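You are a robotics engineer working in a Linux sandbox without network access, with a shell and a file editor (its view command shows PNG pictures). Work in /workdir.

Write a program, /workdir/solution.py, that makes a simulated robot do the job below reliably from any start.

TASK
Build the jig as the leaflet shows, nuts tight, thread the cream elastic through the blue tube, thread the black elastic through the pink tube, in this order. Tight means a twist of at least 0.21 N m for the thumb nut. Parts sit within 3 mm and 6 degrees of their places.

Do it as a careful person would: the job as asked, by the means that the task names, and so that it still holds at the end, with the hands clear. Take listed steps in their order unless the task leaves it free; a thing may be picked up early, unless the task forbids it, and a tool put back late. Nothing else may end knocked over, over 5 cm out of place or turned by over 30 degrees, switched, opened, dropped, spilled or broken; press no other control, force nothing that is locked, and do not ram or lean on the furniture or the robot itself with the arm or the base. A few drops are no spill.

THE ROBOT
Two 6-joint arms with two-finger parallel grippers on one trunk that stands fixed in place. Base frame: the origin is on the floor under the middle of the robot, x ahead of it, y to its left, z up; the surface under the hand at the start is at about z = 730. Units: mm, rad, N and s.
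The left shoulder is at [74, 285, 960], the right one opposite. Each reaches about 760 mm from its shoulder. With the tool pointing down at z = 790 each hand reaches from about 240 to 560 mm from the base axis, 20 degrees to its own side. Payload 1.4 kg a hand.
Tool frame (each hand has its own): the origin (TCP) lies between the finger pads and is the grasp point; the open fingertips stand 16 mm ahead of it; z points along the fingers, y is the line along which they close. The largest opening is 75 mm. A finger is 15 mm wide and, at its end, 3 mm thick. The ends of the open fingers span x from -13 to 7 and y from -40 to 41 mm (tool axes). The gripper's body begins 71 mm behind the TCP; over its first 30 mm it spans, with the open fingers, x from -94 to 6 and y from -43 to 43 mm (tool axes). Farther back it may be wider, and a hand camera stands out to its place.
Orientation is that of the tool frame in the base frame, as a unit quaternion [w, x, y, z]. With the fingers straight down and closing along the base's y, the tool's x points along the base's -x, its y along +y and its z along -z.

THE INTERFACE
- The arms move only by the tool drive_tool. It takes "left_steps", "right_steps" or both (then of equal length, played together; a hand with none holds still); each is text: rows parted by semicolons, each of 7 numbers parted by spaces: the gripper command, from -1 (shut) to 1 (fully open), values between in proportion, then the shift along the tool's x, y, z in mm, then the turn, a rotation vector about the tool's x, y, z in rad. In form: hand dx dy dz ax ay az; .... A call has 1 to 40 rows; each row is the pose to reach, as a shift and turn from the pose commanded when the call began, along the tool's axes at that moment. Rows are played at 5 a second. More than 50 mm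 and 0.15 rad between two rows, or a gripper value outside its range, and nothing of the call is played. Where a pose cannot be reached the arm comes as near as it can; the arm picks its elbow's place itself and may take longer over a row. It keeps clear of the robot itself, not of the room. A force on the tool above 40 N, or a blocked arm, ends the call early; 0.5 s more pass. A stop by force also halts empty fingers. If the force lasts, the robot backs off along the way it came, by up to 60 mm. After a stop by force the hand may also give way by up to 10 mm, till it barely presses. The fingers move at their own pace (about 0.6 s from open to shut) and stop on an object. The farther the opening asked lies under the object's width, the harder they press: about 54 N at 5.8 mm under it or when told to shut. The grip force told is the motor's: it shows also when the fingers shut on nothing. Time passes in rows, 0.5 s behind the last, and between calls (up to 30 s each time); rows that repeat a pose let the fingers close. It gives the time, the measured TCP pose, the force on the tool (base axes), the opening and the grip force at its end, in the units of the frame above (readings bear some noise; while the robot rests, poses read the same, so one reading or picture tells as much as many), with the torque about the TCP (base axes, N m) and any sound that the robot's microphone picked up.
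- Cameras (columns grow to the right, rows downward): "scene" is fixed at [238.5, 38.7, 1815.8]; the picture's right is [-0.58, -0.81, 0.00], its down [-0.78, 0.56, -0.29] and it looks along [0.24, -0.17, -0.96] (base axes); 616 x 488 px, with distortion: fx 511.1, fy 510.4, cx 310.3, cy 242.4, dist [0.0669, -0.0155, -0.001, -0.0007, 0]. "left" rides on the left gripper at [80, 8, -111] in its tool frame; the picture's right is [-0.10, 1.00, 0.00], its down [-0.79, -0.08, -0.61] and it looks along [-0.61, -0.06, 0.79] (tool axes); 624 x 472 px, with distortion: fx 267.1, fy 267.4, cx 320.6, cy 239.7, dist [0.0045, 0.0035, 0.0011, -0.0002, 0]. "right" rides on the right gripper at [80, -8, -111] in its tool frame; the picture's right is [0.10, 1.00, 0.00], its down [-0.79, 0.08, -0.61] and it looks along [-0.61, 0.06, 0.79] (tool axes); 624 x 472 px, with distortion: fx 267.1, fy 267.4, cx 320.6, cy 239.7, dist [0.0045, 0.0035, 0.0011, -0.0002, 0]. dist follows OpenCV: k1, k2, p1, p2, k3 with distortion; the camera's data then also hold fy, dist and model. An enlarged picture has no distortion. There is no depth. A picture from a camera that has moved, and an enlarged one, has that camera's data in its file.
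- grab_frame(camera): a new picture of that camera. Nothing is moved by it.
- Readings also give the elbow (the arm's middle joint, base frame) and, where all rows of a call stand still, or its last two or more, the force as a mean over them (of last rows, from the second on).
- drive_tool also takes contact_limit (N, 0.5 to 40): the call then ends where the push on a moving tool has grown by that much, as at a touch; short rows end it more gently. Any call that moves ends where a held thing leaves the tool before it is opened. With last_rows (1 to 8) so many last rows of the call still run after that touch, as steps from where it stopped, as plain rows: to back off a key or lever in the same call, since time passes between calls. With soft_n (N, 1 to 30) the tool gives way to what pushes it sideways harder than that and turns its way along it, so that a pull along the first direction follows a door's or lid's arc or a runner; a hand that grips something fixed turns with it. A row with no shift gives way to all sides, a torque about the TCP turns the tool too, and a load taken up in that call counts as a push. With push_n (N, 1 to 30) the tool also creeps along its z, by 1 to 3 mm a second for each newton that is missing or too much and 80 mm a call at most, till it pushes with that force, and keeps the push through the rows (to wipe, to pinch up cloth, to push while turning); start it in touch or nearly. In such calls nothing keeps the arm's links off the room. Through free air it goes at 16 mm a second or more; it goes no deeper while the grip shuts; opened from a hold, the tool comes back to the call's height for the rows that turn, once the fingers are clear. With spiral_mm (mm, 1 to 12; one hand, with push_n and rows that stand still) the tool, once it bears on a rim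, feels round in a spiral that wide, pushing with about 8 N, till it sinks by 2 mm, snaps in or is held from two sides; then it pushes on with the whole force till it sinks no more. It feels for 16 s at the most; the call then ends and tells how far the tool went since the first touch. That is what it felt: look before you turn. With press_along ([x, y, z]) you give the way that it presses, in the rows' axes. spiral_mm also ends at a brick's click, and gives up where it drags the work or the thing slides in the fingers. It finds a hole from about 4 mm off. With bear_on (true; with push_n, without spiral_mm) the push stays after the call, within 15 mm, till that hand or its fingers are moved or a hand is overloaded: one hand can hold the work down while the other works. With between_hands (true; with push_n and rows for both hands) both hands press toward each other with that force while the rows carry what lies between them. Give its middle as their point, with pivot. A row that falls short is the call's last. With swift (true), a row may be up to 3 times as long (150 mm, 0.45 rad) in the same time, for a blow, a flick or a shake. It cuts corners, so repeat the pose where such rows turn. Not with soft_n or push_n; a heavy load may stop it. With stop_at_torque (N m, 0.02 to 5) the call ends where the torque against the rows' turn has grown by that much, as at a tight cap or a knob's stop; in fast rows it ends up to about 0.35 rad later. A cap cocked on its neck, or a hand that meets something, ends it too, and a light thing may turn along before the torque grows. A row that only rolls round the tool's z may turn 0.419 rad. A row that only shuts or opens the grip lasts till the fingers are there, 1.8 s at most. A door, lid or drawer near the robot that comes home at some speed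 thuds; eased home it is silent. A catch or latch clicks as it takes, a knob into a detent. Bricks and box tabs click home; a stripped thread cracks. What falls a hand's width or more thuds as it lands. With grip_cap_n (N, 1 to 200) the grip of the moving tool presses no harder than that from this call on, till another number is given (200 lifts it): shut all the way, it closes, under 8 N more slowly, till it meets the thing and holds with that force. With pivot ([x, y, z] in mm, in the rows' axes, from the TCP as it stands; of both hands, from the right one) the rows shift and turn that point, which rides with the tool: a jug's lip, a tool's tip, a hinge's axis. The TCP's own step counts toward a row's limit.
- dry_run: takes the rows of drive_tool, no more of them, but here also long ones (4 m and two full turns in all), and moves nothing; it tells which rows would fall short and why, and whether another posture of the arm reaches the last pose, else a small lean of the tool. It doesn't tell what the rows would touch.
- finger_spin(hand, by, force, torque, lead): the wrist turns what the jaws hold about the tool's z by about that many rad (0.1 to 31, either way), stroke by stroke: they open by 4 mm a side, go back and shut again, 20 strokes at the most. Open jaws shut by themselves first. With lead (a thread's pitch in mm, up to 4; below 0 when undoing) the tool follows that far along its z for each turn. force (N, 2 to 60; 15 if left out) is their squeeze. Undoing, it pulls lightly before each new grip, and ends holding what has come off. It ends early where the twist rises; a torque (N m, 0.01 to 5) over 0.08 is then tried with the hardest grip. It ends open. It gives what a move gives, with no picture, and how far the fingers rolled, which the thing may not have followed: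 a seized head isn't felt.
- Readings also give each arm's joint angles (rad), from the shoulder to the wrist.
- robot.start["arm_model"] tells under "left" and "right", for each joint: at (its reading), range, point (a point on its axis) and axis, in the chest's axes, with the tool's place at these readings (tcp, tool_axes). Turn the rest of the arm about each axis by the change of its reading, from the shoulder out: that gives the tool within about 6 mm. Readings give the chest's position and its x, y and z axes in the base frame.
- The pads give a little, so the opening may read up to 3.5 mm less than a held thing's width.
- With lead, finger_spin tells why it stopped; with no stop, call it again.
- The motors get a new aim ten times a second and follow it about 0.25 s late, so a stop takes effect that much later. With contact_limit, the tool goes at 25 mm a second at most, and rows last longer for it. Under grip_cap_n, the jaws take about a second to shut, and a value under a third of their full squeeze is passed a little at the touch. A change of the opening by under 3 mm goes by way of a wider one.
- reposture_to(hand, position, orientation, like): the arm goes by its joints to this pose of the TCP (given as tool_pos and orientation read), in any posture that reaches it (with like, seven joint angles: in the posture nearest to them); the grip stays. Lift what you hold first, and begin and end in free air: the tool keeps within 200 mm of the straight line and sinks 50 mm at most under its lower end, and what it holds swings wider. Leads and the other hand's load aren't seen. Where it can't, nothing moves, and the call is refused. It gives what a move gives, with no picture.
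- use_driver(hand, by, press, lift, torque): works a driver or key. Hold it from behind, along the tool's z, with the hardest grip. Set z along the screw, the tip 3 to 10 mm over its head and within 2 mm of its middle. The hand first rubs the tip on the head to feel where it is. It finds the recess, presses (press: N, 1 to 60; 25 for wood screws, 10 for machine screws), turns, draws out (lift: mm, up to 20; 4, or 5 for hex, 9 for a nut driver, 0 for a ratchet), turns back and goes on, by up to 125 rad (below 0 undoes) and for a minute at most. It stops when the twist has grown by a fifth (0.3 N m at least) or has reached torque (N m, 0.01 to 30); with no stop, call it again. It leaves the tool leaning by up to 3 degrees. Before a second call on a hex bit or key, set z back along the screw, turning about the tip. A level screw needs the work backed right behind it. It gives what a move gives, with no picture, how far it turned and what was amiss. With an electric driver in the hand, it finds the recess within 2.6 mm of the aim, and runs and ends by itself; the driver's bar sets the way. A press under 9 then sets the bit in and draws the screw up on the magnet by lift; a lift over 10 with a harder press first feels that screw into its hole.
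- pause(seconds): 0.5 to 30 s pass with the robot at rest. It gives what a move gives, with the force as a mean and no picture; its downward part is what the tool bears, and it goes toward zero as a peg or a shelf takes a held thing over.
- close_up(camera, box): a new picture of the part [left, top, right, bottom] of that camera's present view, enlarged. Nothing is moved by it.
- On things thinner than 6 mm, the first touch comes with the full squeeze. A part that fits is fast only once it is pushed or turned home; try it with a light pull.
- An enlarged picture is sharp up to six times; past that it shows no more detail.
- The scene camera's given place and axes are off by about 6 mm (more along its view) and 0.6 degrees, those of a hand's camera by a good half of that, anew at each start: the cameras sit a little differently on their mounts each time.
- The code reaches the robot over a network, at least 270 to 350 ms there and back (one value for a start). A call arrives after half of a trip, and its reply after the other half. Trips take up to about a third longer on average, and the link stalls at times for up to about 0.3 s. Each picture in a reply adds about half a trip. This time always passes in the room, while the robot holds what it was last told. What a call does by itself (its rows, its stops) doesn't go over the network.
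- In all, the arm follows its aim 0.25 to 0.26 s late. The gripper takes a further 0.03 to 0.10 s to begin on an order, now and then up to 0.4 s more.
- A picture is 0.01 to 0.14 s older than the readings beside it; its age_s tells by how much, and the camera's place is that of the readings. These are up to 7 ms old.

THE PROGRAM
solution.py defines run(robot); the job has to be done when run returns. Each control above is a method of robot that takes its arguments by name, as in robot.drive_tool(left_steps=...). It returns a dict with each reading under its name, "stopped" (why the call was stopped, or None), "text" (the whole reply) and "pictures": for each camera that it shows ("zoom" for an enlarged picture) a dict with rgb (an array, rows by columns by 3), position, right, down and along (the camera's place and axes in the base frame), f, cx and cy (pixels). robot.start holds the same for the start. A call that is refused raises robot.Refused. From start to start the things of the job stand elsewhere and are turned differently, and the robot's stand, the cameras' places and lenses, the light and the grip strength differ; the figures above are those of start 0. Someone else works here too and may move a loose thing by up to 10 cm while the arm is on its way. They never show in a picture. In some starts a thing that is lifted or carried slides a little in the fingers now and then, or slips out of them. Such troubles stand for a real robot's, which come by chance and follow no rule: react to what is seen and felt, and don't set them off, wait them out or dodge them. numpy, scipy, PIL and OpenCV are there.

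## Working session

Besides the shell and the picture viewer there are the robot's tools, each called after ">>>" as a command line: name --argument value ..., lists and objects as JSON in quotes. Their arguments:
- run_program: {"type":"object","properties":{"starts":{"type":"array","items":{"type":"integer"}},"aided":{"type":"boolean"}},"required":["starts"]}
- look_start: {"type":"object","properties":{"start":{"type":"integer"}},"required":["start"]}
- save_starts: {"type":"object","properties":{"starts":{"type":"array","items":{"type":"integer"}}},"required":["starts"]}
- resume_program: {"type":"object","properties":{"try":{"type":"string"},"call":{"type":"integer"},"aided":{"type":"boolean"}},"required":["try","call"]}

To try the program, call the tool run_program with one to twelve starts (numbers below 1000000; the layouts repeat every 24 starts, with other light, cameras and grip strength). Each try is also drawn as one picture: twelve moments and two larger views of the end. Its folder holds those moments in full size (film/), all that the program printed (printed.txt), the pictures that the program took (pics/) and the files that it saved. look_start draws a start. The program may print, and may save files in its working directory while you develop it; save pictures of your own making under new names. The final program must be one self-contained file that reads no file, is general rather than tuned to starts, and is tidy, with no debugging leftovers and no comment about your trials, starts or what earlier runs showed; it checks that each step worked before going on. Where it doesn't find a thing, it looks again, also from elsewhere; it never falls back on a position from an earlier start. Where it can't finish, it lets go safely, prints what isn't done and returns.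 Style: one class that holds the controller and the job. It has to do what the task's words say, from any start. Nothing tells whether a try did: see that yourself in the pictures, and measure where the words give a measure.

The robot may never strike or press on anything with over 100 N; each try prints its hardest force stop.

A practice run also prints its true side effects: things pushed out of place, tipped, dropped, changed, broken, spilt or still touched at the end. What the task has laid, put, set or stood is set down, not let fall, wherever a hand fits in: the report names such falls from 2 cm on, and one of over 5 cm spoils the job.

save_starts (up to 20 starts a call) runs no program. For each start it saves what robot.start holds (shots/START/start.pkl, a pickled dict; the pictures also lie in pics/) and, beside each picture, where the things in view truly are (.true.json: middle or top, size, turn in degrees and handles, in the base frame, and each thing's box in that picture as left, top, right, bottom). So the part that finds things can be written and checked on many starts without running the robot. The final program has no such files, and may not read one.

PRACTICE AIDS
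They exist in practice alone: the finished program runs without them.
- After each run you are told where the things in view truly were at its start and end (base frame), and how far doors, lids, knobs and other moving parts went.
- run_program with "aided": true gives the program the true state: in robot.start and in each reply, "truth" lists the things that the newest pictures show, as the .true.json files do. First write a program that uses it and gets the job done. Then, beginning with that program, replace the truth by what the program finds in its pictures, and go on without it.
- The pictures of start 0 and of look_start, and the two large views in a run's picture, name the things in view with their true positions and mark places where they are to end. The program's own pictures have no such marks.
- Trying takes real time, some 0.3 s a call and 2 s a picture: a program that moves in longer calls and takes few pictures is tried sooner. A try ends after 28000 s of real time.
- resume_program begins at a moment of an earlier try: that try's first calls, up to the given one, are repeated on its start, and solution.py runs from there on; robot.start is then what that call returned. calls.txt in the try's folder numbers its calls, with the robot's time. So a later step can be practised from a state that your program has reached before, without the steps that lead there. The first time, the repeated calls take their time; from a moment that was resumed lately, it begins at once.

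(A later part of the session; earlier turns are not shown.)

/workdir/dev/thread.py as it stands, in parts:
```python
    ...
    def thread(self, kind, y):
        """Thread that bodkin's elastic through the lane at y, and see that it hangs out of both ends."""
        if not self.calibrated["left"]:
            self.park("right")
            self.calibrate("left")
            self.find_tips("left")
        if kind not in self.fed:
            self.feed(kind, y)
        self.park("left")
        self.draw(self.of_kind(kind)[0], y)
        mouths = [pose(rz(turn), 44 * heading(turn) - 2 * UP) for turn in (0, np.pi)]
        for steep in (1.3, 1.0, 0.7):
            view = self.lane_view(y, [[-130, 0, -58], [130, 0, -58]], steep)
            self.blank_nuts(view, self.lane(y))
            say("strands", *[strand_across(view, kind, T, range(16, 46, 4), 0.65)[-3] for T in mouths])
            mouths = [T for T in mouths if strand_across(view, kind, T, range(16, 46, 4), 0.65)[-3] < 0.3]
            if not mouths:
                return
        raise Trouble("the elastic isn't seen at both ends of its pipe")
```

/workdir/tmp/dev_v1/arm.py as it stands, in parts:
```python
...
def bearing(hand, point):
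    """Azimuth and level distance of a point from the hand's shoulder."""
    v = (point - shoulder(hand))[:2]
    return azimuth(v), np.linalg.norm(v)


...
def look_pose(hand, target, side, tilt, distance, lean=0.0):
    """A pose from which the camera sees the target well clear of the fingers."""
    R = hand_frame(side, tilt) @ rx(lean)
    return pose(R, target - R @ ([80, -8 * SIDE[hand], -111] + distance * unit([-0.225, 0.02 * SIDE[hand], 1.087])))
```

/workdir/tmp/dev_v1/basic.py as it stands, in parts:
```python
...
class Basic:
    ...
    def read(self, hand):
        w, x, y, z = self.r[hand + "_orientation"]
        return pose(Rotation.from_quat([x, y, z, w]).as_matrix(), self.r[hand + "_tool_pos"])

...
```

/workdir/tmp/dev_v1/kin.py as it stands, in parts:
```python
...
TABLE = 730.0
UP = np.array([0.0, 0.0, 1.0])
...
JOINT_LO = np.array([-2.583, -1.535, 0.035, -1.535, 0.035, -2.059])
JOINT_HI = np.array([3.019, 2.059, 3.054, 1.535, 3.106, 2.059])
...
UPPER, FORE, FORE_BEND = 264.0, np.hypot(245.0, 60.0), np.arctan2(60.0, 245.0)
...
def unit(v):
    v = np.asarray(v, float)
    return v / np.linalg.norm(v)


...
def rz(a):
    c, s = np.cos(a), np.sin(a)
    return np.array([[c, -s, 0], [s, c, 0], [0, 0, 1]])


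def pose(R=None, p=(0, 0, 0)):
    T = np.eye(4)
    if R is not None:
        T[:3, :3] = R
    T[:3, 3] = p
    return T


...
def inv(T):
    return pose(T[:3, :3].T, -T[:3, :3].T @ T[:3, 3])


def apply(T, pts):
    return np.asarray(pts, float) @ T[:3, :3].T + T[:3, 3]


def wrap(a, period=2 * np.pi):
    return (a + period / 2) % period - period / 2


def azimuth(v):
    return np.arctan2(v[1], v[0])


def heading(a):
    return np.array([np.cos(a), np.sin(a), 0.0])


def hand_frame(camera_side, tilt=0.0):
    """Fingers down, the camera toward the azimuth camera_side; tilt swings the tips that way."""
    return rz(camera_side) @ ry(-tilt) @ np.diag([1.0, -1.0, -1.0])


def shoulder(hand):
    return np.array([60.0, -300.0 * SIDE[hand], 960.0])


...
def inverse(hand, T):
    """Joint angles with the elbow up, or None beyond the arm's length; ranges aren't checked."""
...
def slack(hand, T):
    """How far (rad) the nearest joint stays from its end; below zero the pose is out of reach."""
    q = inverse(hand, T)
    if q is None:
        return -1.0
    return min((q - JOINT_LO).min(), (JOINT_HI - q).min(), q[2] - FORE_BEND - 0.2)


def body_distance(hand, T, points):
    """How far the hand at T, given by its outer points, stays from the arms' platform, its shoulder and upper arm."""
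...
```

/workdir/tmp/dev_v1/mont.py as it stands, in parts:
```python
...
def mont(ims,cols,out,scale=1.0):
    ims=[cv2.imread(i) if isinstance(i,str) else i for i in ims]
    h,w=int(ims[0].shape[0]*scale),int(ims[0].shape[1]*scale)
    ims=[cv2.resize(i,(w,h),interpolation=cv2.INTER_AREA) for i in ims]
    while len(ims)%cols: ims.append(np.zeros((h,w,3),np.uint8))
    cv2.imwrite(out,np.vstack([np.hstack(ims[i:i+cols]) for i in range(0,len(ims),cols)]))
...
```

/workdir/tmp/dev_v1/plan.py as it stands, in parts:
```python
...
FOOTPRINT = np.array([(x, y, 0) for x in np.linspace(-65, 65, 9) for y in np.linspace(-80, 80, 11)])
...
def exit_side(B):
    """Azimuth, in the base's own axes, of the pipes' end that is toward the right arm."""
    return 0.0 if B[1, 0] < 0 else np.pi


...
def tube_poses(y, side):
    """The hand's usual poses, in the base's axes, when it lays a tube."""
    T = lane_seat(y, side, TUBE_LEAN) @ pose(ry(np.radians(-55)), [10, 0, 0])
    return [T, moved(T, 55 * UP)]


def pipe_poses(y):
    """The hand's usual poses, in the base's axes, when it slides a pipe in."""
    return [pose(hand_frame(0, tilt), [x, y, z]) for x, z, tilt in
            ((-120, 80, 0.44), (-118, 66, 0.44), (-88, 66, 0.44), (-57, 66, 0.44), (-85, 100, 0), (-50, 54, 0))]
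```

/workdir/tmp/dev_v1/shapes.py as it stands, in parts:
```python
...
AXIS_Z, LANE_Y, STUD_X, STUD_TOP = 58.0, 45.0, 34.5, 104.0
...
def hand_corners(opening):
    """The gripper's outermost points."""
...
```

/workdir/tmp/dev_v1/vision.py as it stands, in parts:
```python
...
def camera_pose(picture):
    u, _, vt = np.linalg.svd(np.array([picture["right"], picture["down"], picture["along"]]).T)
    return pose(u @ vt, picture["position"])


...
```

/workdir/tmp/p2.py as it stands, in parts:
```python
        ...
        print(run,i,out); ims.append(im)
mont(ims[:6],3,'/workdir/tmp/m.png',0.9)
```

```bash
cd /workdir; sed -i 's/range(16, 46, 4), 0.65)\[-3\] < 0.3\]/range(16, 46, 4), 0.65)[-3] < 0.35]/' dev/thread.py; cat > tmp/f1.py <<'E'
exec(open('/workdir/dev/off.py').read())
def lee(h,T): return min(slack(h,T), body_distance(h,T,apply(T,hand_corners(50)))/100)
def rs(B,h): return np.pi/2*np.sign(B[:2,1]@(shoulder(h)-B[:3,3])[:2])
def terms(B,h='left'):
    d=heading(exit_side(B)); t={}
    t['pipe']=min(lee(h,B@T) for y in TUBES for T in pipe_poses(y))
    t['tube']=min(max(min(lee(h,B@T) for T in tube_poses(y,a)) for a in (0,np.pi)) for y in TUBES)
    t['nut']=min(slack(h,B@pose(hand_frame(rs(B,h)+a),[s*STUD_X,0,135])) for a in(-1,0,1) for s in(-1,1))
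    t['feed']=min(lee('left',B@pose(hand_frame(azimuth(-d),-0.65),[0,y,0]-x*d+68*UP)) for x in(50,190,228) for y in TUBES)
    t['draw0']=min(lee(h,B@pose(hand_frame(azimuth(-d),-0.1),[0,y,0]+62*d+62*UP)) for y in TUBES)
    t['drawx']=min(max([x for x in range(60,280,10) if lee(h,B@pose(hand_frame(azimuth(-d),-0.15),[0,y,0]+x*d+30*UP))>0.1]+[0]) for y in TUBES)
    return t
def watch(B,steep):
    # best right-camera view of the far/near mouth
    worst=0
    d=B[:3,:3]@heading(exit_side(B)); toward=azimuth(B[:3,0])+rs(B,'right')
    for y in TUBES:
        target=apply(B,[0,0,43])-50*d; best=9
        for side in bearing('right',target)[0]+np.pi+np.linspace(-1.8,1.8,13):
            for tilt in np.radians([-55,-40,-25,-10,5,20,35]):
                for lean in(0,-.4,.4):
                    T=look_pose('right',target,side,tilt,280,lean)
                    eye=unit(apply(T,[80,0,-111])-target)
                    c=2*abs(np.arcsin(eye[2])-steep)+1.5*abs(wrap(azimuth(eye)-toward))*np.cos(steep)
                    if c<best and lee('right',T)>0.06: best=c; e=(np.degrees(np.arcsin(eye[2])),np.degrees(wrap(azimuth(eye)-toward)))
        return (9,0,0) if best==9 else (best,*e)
if __name__=='__main__':
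  for yaw in (-50,-60,-70,-80,-90,130,120,110,100,90):
    rows=[]
    for x in range(340,520,20):
        for y in range(100,400,20):
            B=pose(rz(np.radians(yaw)),[x,y,TABLE])
            if apply(B,FOOTPRINT)[:,:2].sum(1).min()<420+20: continue
            t=terms(B); m=min(v for k,v in t.items() if k!='drawx')
            if m>0.1: rows.append((t['drawx'],m,x,y,t))
    print('yaw',yaw,len(rows))
    for dx,m,x,y,t in sorted(rows,key=lambda r:-r[0]-100*r[1])[:4]:
        B=pose(rz(np.radians(yaw)),[x,y,TABLE]); d=heading(exit_side(B))
        edge=min(apply(B,[0,yy,0]+250*d)[:2].sum()-420 for yy in TUBES)/1.414
        print('  ',x,y,' '.join('%s %.2f'%kv for kv in t.items()),'edge %.0f'%edge,np.round(watch(B,0.55),1),np.round(watch(B,1.3),1))
E
python3 tmp/f1.py
```

```text
yaw -50 3
   460 360 pipe 0.12 tube 0.17 nut 0.34 feed 0.16 draw0 0.52 drawx 130.00 edge 216 [ 0.4 23.3  4.4] [ 1.8 23.3  4.4]
   460 380 pipe 0.17 tube 0.23 nut 0.33 feed 0.11 draw0 0.51 drawx 130.00 edge 230 [ 0.6 20.7 11.9] [ 1.9 23.3 22.2]
   480 380 pipe 0.15 tube 0.20 nut 0.24 feed 0.17 draw0 0.38 drawx 100.00 edge 245 [ 0.6 20.7 10.7] [ 2.  20.7 10.7]
yaw -60 6
   460 300 pipe 0.15 tube 0.21 nut 0.36 feed 0.12 draw0 0.55 drawx 140.00 edge 132 [ 0.2 34.3  4.9] [ 1.4 34.3  4.9]
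   480 320 pipe 0.20 tube 0.26 nut 0.28 feed 0.12 draw0 0.45 drawx 120.00 edge 161 [ 0.4 20.7  1.1] [ 1.9 23.3 11.4]
   480 300 pipe 0.14 tube 0.19 nut 0.28 feed 0.17 draw0 0.45 drawx 110.00 edge 146 [ 0.4 20.7  0.3] [ 1.7 33.9 34.7]
   500 340 pipe 0.24 tube 0.30 nut 0.18 feed 0.12 draw0 0.21 drawx 90.00 edge 189 [ 0.4 20.7  0.6] [ 1.9 20.7  0.6]
yaw -70 7
   440 220 pipe 0.12 tube 0.21 nut 0.39 feed 0.12 draw0 0.59 drawx 160.00 edge 23 [ 0.2 34.3 -4.6] [ 0.5 65.9 33.9]
   460 240 pipe 0.18 tube 0.24 nut 0.34 feed 0.10 draw0 0.53 drawx 140.00 edge 52 [ 0.2 34.3 -5.1] [ 1.4 34.3 -5.1]
   460 220 pipe 0.12 tube 0.17 nut 0.32 feed 0.16 draw0 0.51 drawx 130.00 edge 37 [ 0.2 34.3 -6. ] [ 0.5 65.9 32.5]
   480 240 pipe 0.18 tube 0.23 nut 0.26 feed 0.15 draw0 0.43 drawx 110.00 edge 66 [ 0.2 34.3 -6.5] [ 1.4 34.3 -6.5]
yaw -80 5
   440 160 pipe 0.14 tube 0.20 nut 0.34 feed 0.13 draw0 0.52 drawx 130.00 edge -53 [ 0.1 34.3  1.9] [ 0.3 67.  12.5]
   460 180 pipe 0.21 tube 0.28 nut 0.30 feed 0.10 draw0 0.47 drawx 120.00 edge -25 [ 0.1 34.3  1.5] [ 0.3 67.  12.1]
   460 160 pipe 0.15 tube 0.20 nut 0.26 feed 0.17 draw0 0.42 drawx 110.00 edge -39 [ 0.1 34.3  0.4] [ 0.3 67.  11. ]
   480 180 pipe 0.22 tube 0.28 nut 0.21 feed 0.13 draw0 0.28 drawx 90.00 edge -11 [ 0.1 34.3  0.1] [ 0.6 65.9 38.7]
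yaw -90 0
yaw 130 0
yaw 120 0
yaw 110 0
yaw 100 0
yaw 90 0
```

```bash
cd /workdir; cat > tmp/f2.py <<'E'
__name__='x'
exec(open('/workdir/tmp/f1.py').read())
def why(h,T):
    q=inverse(h,T)
    if q is None: return 'far'
    v=np.r_[q-JOINT_LO,JOINT_HI-q,q[2]-FORE_BEND-.2,body_distance(h,T,apply(T,hand_corners(50)))/100]; i=v.argmin()
    return (['lo%d'%k for k in range(1,7)]+['hi%d'%k for k in range(1,7)]+['len','body'])[i]+' %.2f'%v[i]
for x,y,yaw in ((440,220,-70),(460,240,-68),(470,220,-72),(460,300,-60)):
    B=pose(rz(np.radians(yaw)),[x,y,TABLE]); d=heading(exit_side(B)); print(x,y,yaw)
    print('  pipe',[why('left',B@T) for yy in TUBES for T in pipe_poses(yy)[::2]])
    print('  feed',[why('left',B@pose(hand_frame(azimuth(-d),-0.65),[0,yy,0]-xx*d+68*UP)) for yy in TUBES for xx in(50,190,228)])
    for t in(-.1,-.3,-.5): print('  draw',t,[why('left',B@pose(hand_frame(azimuth(-d),t),[0,yy,0]+xx*d+20*UP)) for yy in TUBES for xx in(120,160,200,235)])
E
python3 tmp/f2.py
```

```text
440 220 -70
  pipe ['hi6 0.59', 'hi6 0.46', 'hi6 0.23', 'hi6 0.56', 'hi6 0.47', 'hi6 0.29']
  feed ['hi3 0.78', 'lo6 0.27', 'lo6 0.12', 'lo6 0.78', 'lo6 0.32', 'lo6 0.20']
  draw -0.1 ['hi4 0.81', 'hi4 0.70', 'len 0.41', 'far', 'len 0.44', 'far', 'far', 'far']
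  draw -0.3 ['hi4 1.07', 'hi4 0.99', 'len 0.80', 'len 0.54', 'len 0.76', 'len 0.51', 'len 0.07', 'far']
  draw -0.5 ['lo5 1.19', 'lo5 1.21', 'len 1.08', 'len 0.90', 'len 0.99', 'len 0.81', 'len 0.59', 'len 0.29']
460 240 -68
  pipe ['hi6 0.58', 'hi6 0.46', 'hi6 0.24', 'hi6 0.56', 'hi6 0.47', 'hi6 0.30']
  feed ['lo6 0.84', 'lo6 0.28', 'lo6 0.14', 'lo6 0.77', 'lo6 0.33', 'lo6 0.21']
  draw -0.1 ['hi4 0.77', 'len 0.64', 'len 0.25', 'far', 'len 0.23', 'far', 'far', 'far']
  draw -0.3 ['hi4 1.03', 'hi4 0.95', 'len 0.71', 'len 0.42', 'len 0.62', 'len 0.33', 'far', 'far']
  draw -0.5 ['lo5 1.18', 'len 1.18', 'len 1.00', 'len 0.80', 'len 0.87', 'len 0.69', 'len 0.43', 'len -0.03']
470 220 -72
  pipe ['hi6 0.58', 'hi6 0.47', 'hi6 0.26', 'hi6 0.56', 'hi6 0.48', 'hi6 0.31']
  feed ['lo6 0.82', 'lo6 0.28', 'lo6 0.15', 'lo6 0.75', 'lo6 0.33', 'lo6 0.22']
  draw -0.1 ['hi4 0.73', 'len 0.55', 'len 0.08', 'far', 'len -0.09', 'far', 'far', 'far']
  draw -0.3 ['hi4 0.99', 'len 0.88', 'len 0.63', 'len 0.30', 'len 0.50', 'len 0.13', 'far', 'far']
  draw -0.5 ['lo5 1.17', 'len 1.12', 'len 0.93', 'len 0.73', 'len 0.77', 'len 0.57', 'len 0.26', 'far']
460 300 -60
  pipe ['hi6 0.60', 'hi6 0.48', 'hi6 0.26', 'hi6 0.57', 'hi6 0.48', 'hi6 0.31']
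  feed ['lo6 0.83', 'lo6 0.26', 'lo6 0.12', 'lo6 0.75', 'lo6 0.31', 'lo6 0.20']
  draw -0.1 ['hi4 0.78', 'hi4 0.67', 'len 0.33', 'far', 'len 0.31', 'far', 'far', 'far']
  draw -0.3 ['hi4 1.04', 'hi4 0.96', 'len 0.75', 'len 0.48', 'len 0.67', 'len 0.40', 'far', 'far']
  draw -0.5 ['lo5 1.18', 'lo5 1.20', 'len 1.04', 'len 0.85', 'len 0.91', 'len 0.73', 'len 0.49', 'len 0.13']
```

```bash
cd /workdir
cat > tmp/h1.py <<'E'
exec(open('/workdir/dev/off.py').read())
def table_heading(picture):
    spots = np.stack(np.meshgrid(np.arange(-300, 1200, 5.0), np.arange(-1200, 1200, 5.0), [TABLE]), -1)[:, :, 0]
    near = apply(inv(camera_pose(picture)), spots)
    uv = (picture["f"] * near[..., :2] / np.maximum(near[..., 2:], 1) + [picture["cx"], picture["cy"]]).astype(np.float32)
    rgb = cv2.remap(cv2.blur(picture["rgb"], (3, 3)), uv, None, cv2.INTER_LINEAR)
    log, lit = np.log(rgb + 10.0), rgb[..., 1] > 45
    tint = log[..., [0, 2]] - log[..., 1:2]
    greenness = -tint.sum(2)
    usual = np.median(tint[lit & (greenness > np.percentile(greenness[lit], 85))], 0)
    for _ in range(3):
        green = lit & (np.abs(tint - usual).max(2) < 0.06)
        usual = np.median(tint[green], 0)
    green = cv2.morphologyEx(green.astype(np.uint8), cv2.MORPH_OPEN, np.ones((9, 9), np.uint8))
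    _, label, stats, _ = cv2.connectedComponentsWithStats(green)
    green = (stats[label, 4] > 0.15 * stats[1:, 4].max()) & (label > 0)
    inside = cv2.erode(rgb.any(2).astype(np.uint8), np.ones((7, 7), np.uint8)) > 0
    rim = green & (cv2.erode(green.astype(np.uint8), np.ones((3, 3), np.uint8)) == 0)
    def support(a):
        along = spots[rim] @ np.array([heading(a + k * np.pi / 2) for k in range(4)]).T
        return (along > np.percentile(along, 99.5, 0) - 10)[inside[rim]].sum()
    A=np.radians(np.arange(-45, 45)); S=np.array([support(a) for a in A]); a=A[S.argmax()]
    about = azimuth(spots[green].mean(0)) + 0.3
    vis=rgb[...,::-1].copy(); vis[rim]=(0,0,255)
    return about + wrap(a - about, np.pi / 2), about, S.max(), S[np.abs(wrap(A-a,np.pi/2))>0.17].max(), vis.transpose(1,0,2)[::-1,::-1].copy()
P={}
for f in glob.glob('/workdir/runs/*/pics/000_scene.png')+glob.glob('/workdir/shots/*/pics/000_scene.png'):
    s=int(f.split('/')[-3].split('start')[-1].split('_')[0]); P[s]=f
out=[];ims=[]
for s,f in sorted(P.items(),key=lambda k:(k[0]%24,k[0])):
    p=json.load(open(f[:-4]+'.json')); p['rgb']=cv2.imread(f)[...,::-1].copy()
    t=time.time(); h,ab,m,m2,vis=table_heading(p); out.append('%d:%.0f(%.0f) %d/%d'%(s,np.degrees(h),np.degrees(ab),m,m2))
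    cv2.putText(vis,out[-1],(4,24),0,0.8,(255,255,255),2); ims.append((m/m2,vis))
print(' | '.join(out),time.time()-t)
mont([v for r,v in sorted(ims,key=lambda k:k[0])[:12]],4,'/workdir/tmp/m.png',0.9)
E
python3 tmp/h1.py; grep -n '"right"\|"left"\|right_\|left_' dev/{plan,job,calib_job,pick,build,thread,main,detect,vision}.py | cut -c1-170
```

```text
0:0(-17) 409/63 | 48:-0(-16) 347/94 | 1:0(-5) 176/71 | 49:2(-3) 191/54 | 2:-1(-21) 206/61 | 50:0(-18) 271/58 | 3:1(-10) 236/48 | 51:0(-18) 182/60 | 4:-1(-19) 408/65 | 52:-0(-21) 419/77 | 5:-0(-12) 468/103 | 53:2(-12) 236/175 | 6:-1(-9) 158/69 | 54:0(-14) 507/92 | 7:-0(-22) 486/98 | 55:1(-22) 156/58 | 8:-1(-14) 313/72 | 32:0(-14) 310/68 | 9:1(-4) 304/87 | 57:2(-1) 311/80 | 10:1(-16) 397/78 | 58:-0(-18) 551/101 | 11:0(-3) 228/64 | 59:-0(-13) 318/84 | 12:0(-8) 326/62 | 60:0(-8) 235/65 | 13:-1(-14) 362/92 | 61:-0(-22) 367/83 | 14:0(-18) 258/69 | 62:-0(-13) 516/93 | 15:45(39) 186/89 | 39:44(38) 271/65 | 63:44(30) 328/62 | 87:45(30) 354/64 | 16:-1(-17) 310/96 | 64:1(-14) 340/93 | 17:0(-13) 282/161 | 65:-1(-21) 333/92 | 18:0(-19) 582/97 | 66:0(-20) 221/59 | 19:-1(-23) 400/114 | 67:1(-21) 345/83 | 20:-0(-13) 492/63 | 68:-0(-16) 437/80 | 21:1(-7) 120/81 | 69:1(-16) 420/81 | 22:-0(-13) 352/84 | 70:1(-15) 167/55 | 23:-1(-15) 463/73 | 71:1(-16) 341/98 0.06783461570739746
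dev/plan.py:50:    return np.pi / 2 * np.sign(B[:2, 1] @ (shoulder("right") - B[:3, 3])[:2])
dev/calib_job.py:26:                    elif hand == "right" and not seen:
dev/calib_job.py:30:            if hand == "left":
dev/calib_job.py:98:        if hand == "left":
dev/calib_job.py:100:        free = (self.free["left"] | self.free["right"]) & ~self.rack
dev/calib_job.py:132:        views = self.scan("right", *SCAN_SHIFTS[self.rounds % len(SCAN_SHIFTS)])
dev/calib_job.py:139:        self.park("left")
dev/calib_job.py:142:        self.calibrate("right")
dev/calib_job.py:144:        self.find_tips("right")
dev/calib_job.py:152:            self.viewpoint("right", self.cal.base()[:3, 3] + 50 * heading(toward) + 25 * UP, 260, toward, 0.65)
dev/calib_job.py:153:            view = self.look("right", apply(self.cal.base(), SHAPES["base"].corners))
dev/pick.py:269:        hand = "right"
dev/pick.py:285:        hand = "right"
dev/pick.py:316:        least = min(self.leeway("right", B @ T) for y in (-LANE_Y, LANE_Y) for T in pipe_poses(y))
dev/pick.py:323:                laying = max(min(self.leeway("right", B @ T) for T in tube_poses(s * LANE_Y, a)) for a in (0, np.pi))
dev/pick.py:324:                least = min(least, laying, *(self.slack("right", B @ T) for T in turning),
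dev/pick.py:325:                            *(self.leeway("left", B @ T) for T in feeding),
dev/pick.py:326:                            *(self.leeway("right", B @ T) for T in drawing))
dev/pick.py:356:    def look_at_base(self, hand="right", doubt=0.4, toward=None, near=290):
dev/pick.py:370:        hand, now = "right", self.cal.base()
dev/pick.py:418:            say("slid", got(), far, turn, np.array(self.reply["right_contact_force"]))
dev/build.py:70:            self.viewpoint("right", target, 220, bearing("right", target)[0] + np.pi + turn, steep)
dev/build.py:71:            view = self.look("right", apply(self.cal.base(), SHAPES["base"].corners), 5)
dev/build.py:122:        hand, base, kind = "right", self.cal.base(), TUBES[y]
dev/build.py:153:            say("front", apply(self.held_at(hand, base), [0, 0, 44]) - [0, y, AXIS_Z], self.held_at(hand, base)[:3, 2] * 57, base[:3, :3].T @ self.reply[
dev/build.py:191:        hand, seat = "right", lane_seat(y)
dev/build.py:291:        hand, seat = "right", self.bar_seat(x)
dev/build.py:376:        hand = "right"
dev/thread.py:136:        hand = "left"
dev/thread.py:178:            self.viewpoint("right", target, max(250, np.ptp(along)), toward, steep)
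dev/thread.py:179:        view = self.look("right", points, 22)
dev/thread.py:205:        hand = "left"
dev/thread.py:231:        hand = "left"
dev/thread.py:241:            say("pushed", inv(L) @ self.tool(hand) @ self.in_hand[hand], "short", short, np.array(self.reply["left_contact_force"]))
dev/thread.py:249:        hand = "left"
dev/thread.py:250:        self.park("right")
dev/thread.py:256:            self.travel("right", post("right", 0.1, 290, 960), hold=0)
dev/thread.py:265:        hand, goal = "right", pose(None, [175, 0, 3 - AXIS_Z])
dev/thread.py:312:        if not self.calibrated["left"]:
dev/thread.py:313:            self.park("right")
dev/thread.py:314:            self.calibrate("left")
dev/thread.py:315:            self.find_tips("left")
dev/thread.py:318:        self.park("left")
dev/vision.py:18:    u, _, vt = np.linalg.svd(np.array([picture["right"], picture["down"], picture["along"]]).T)
```

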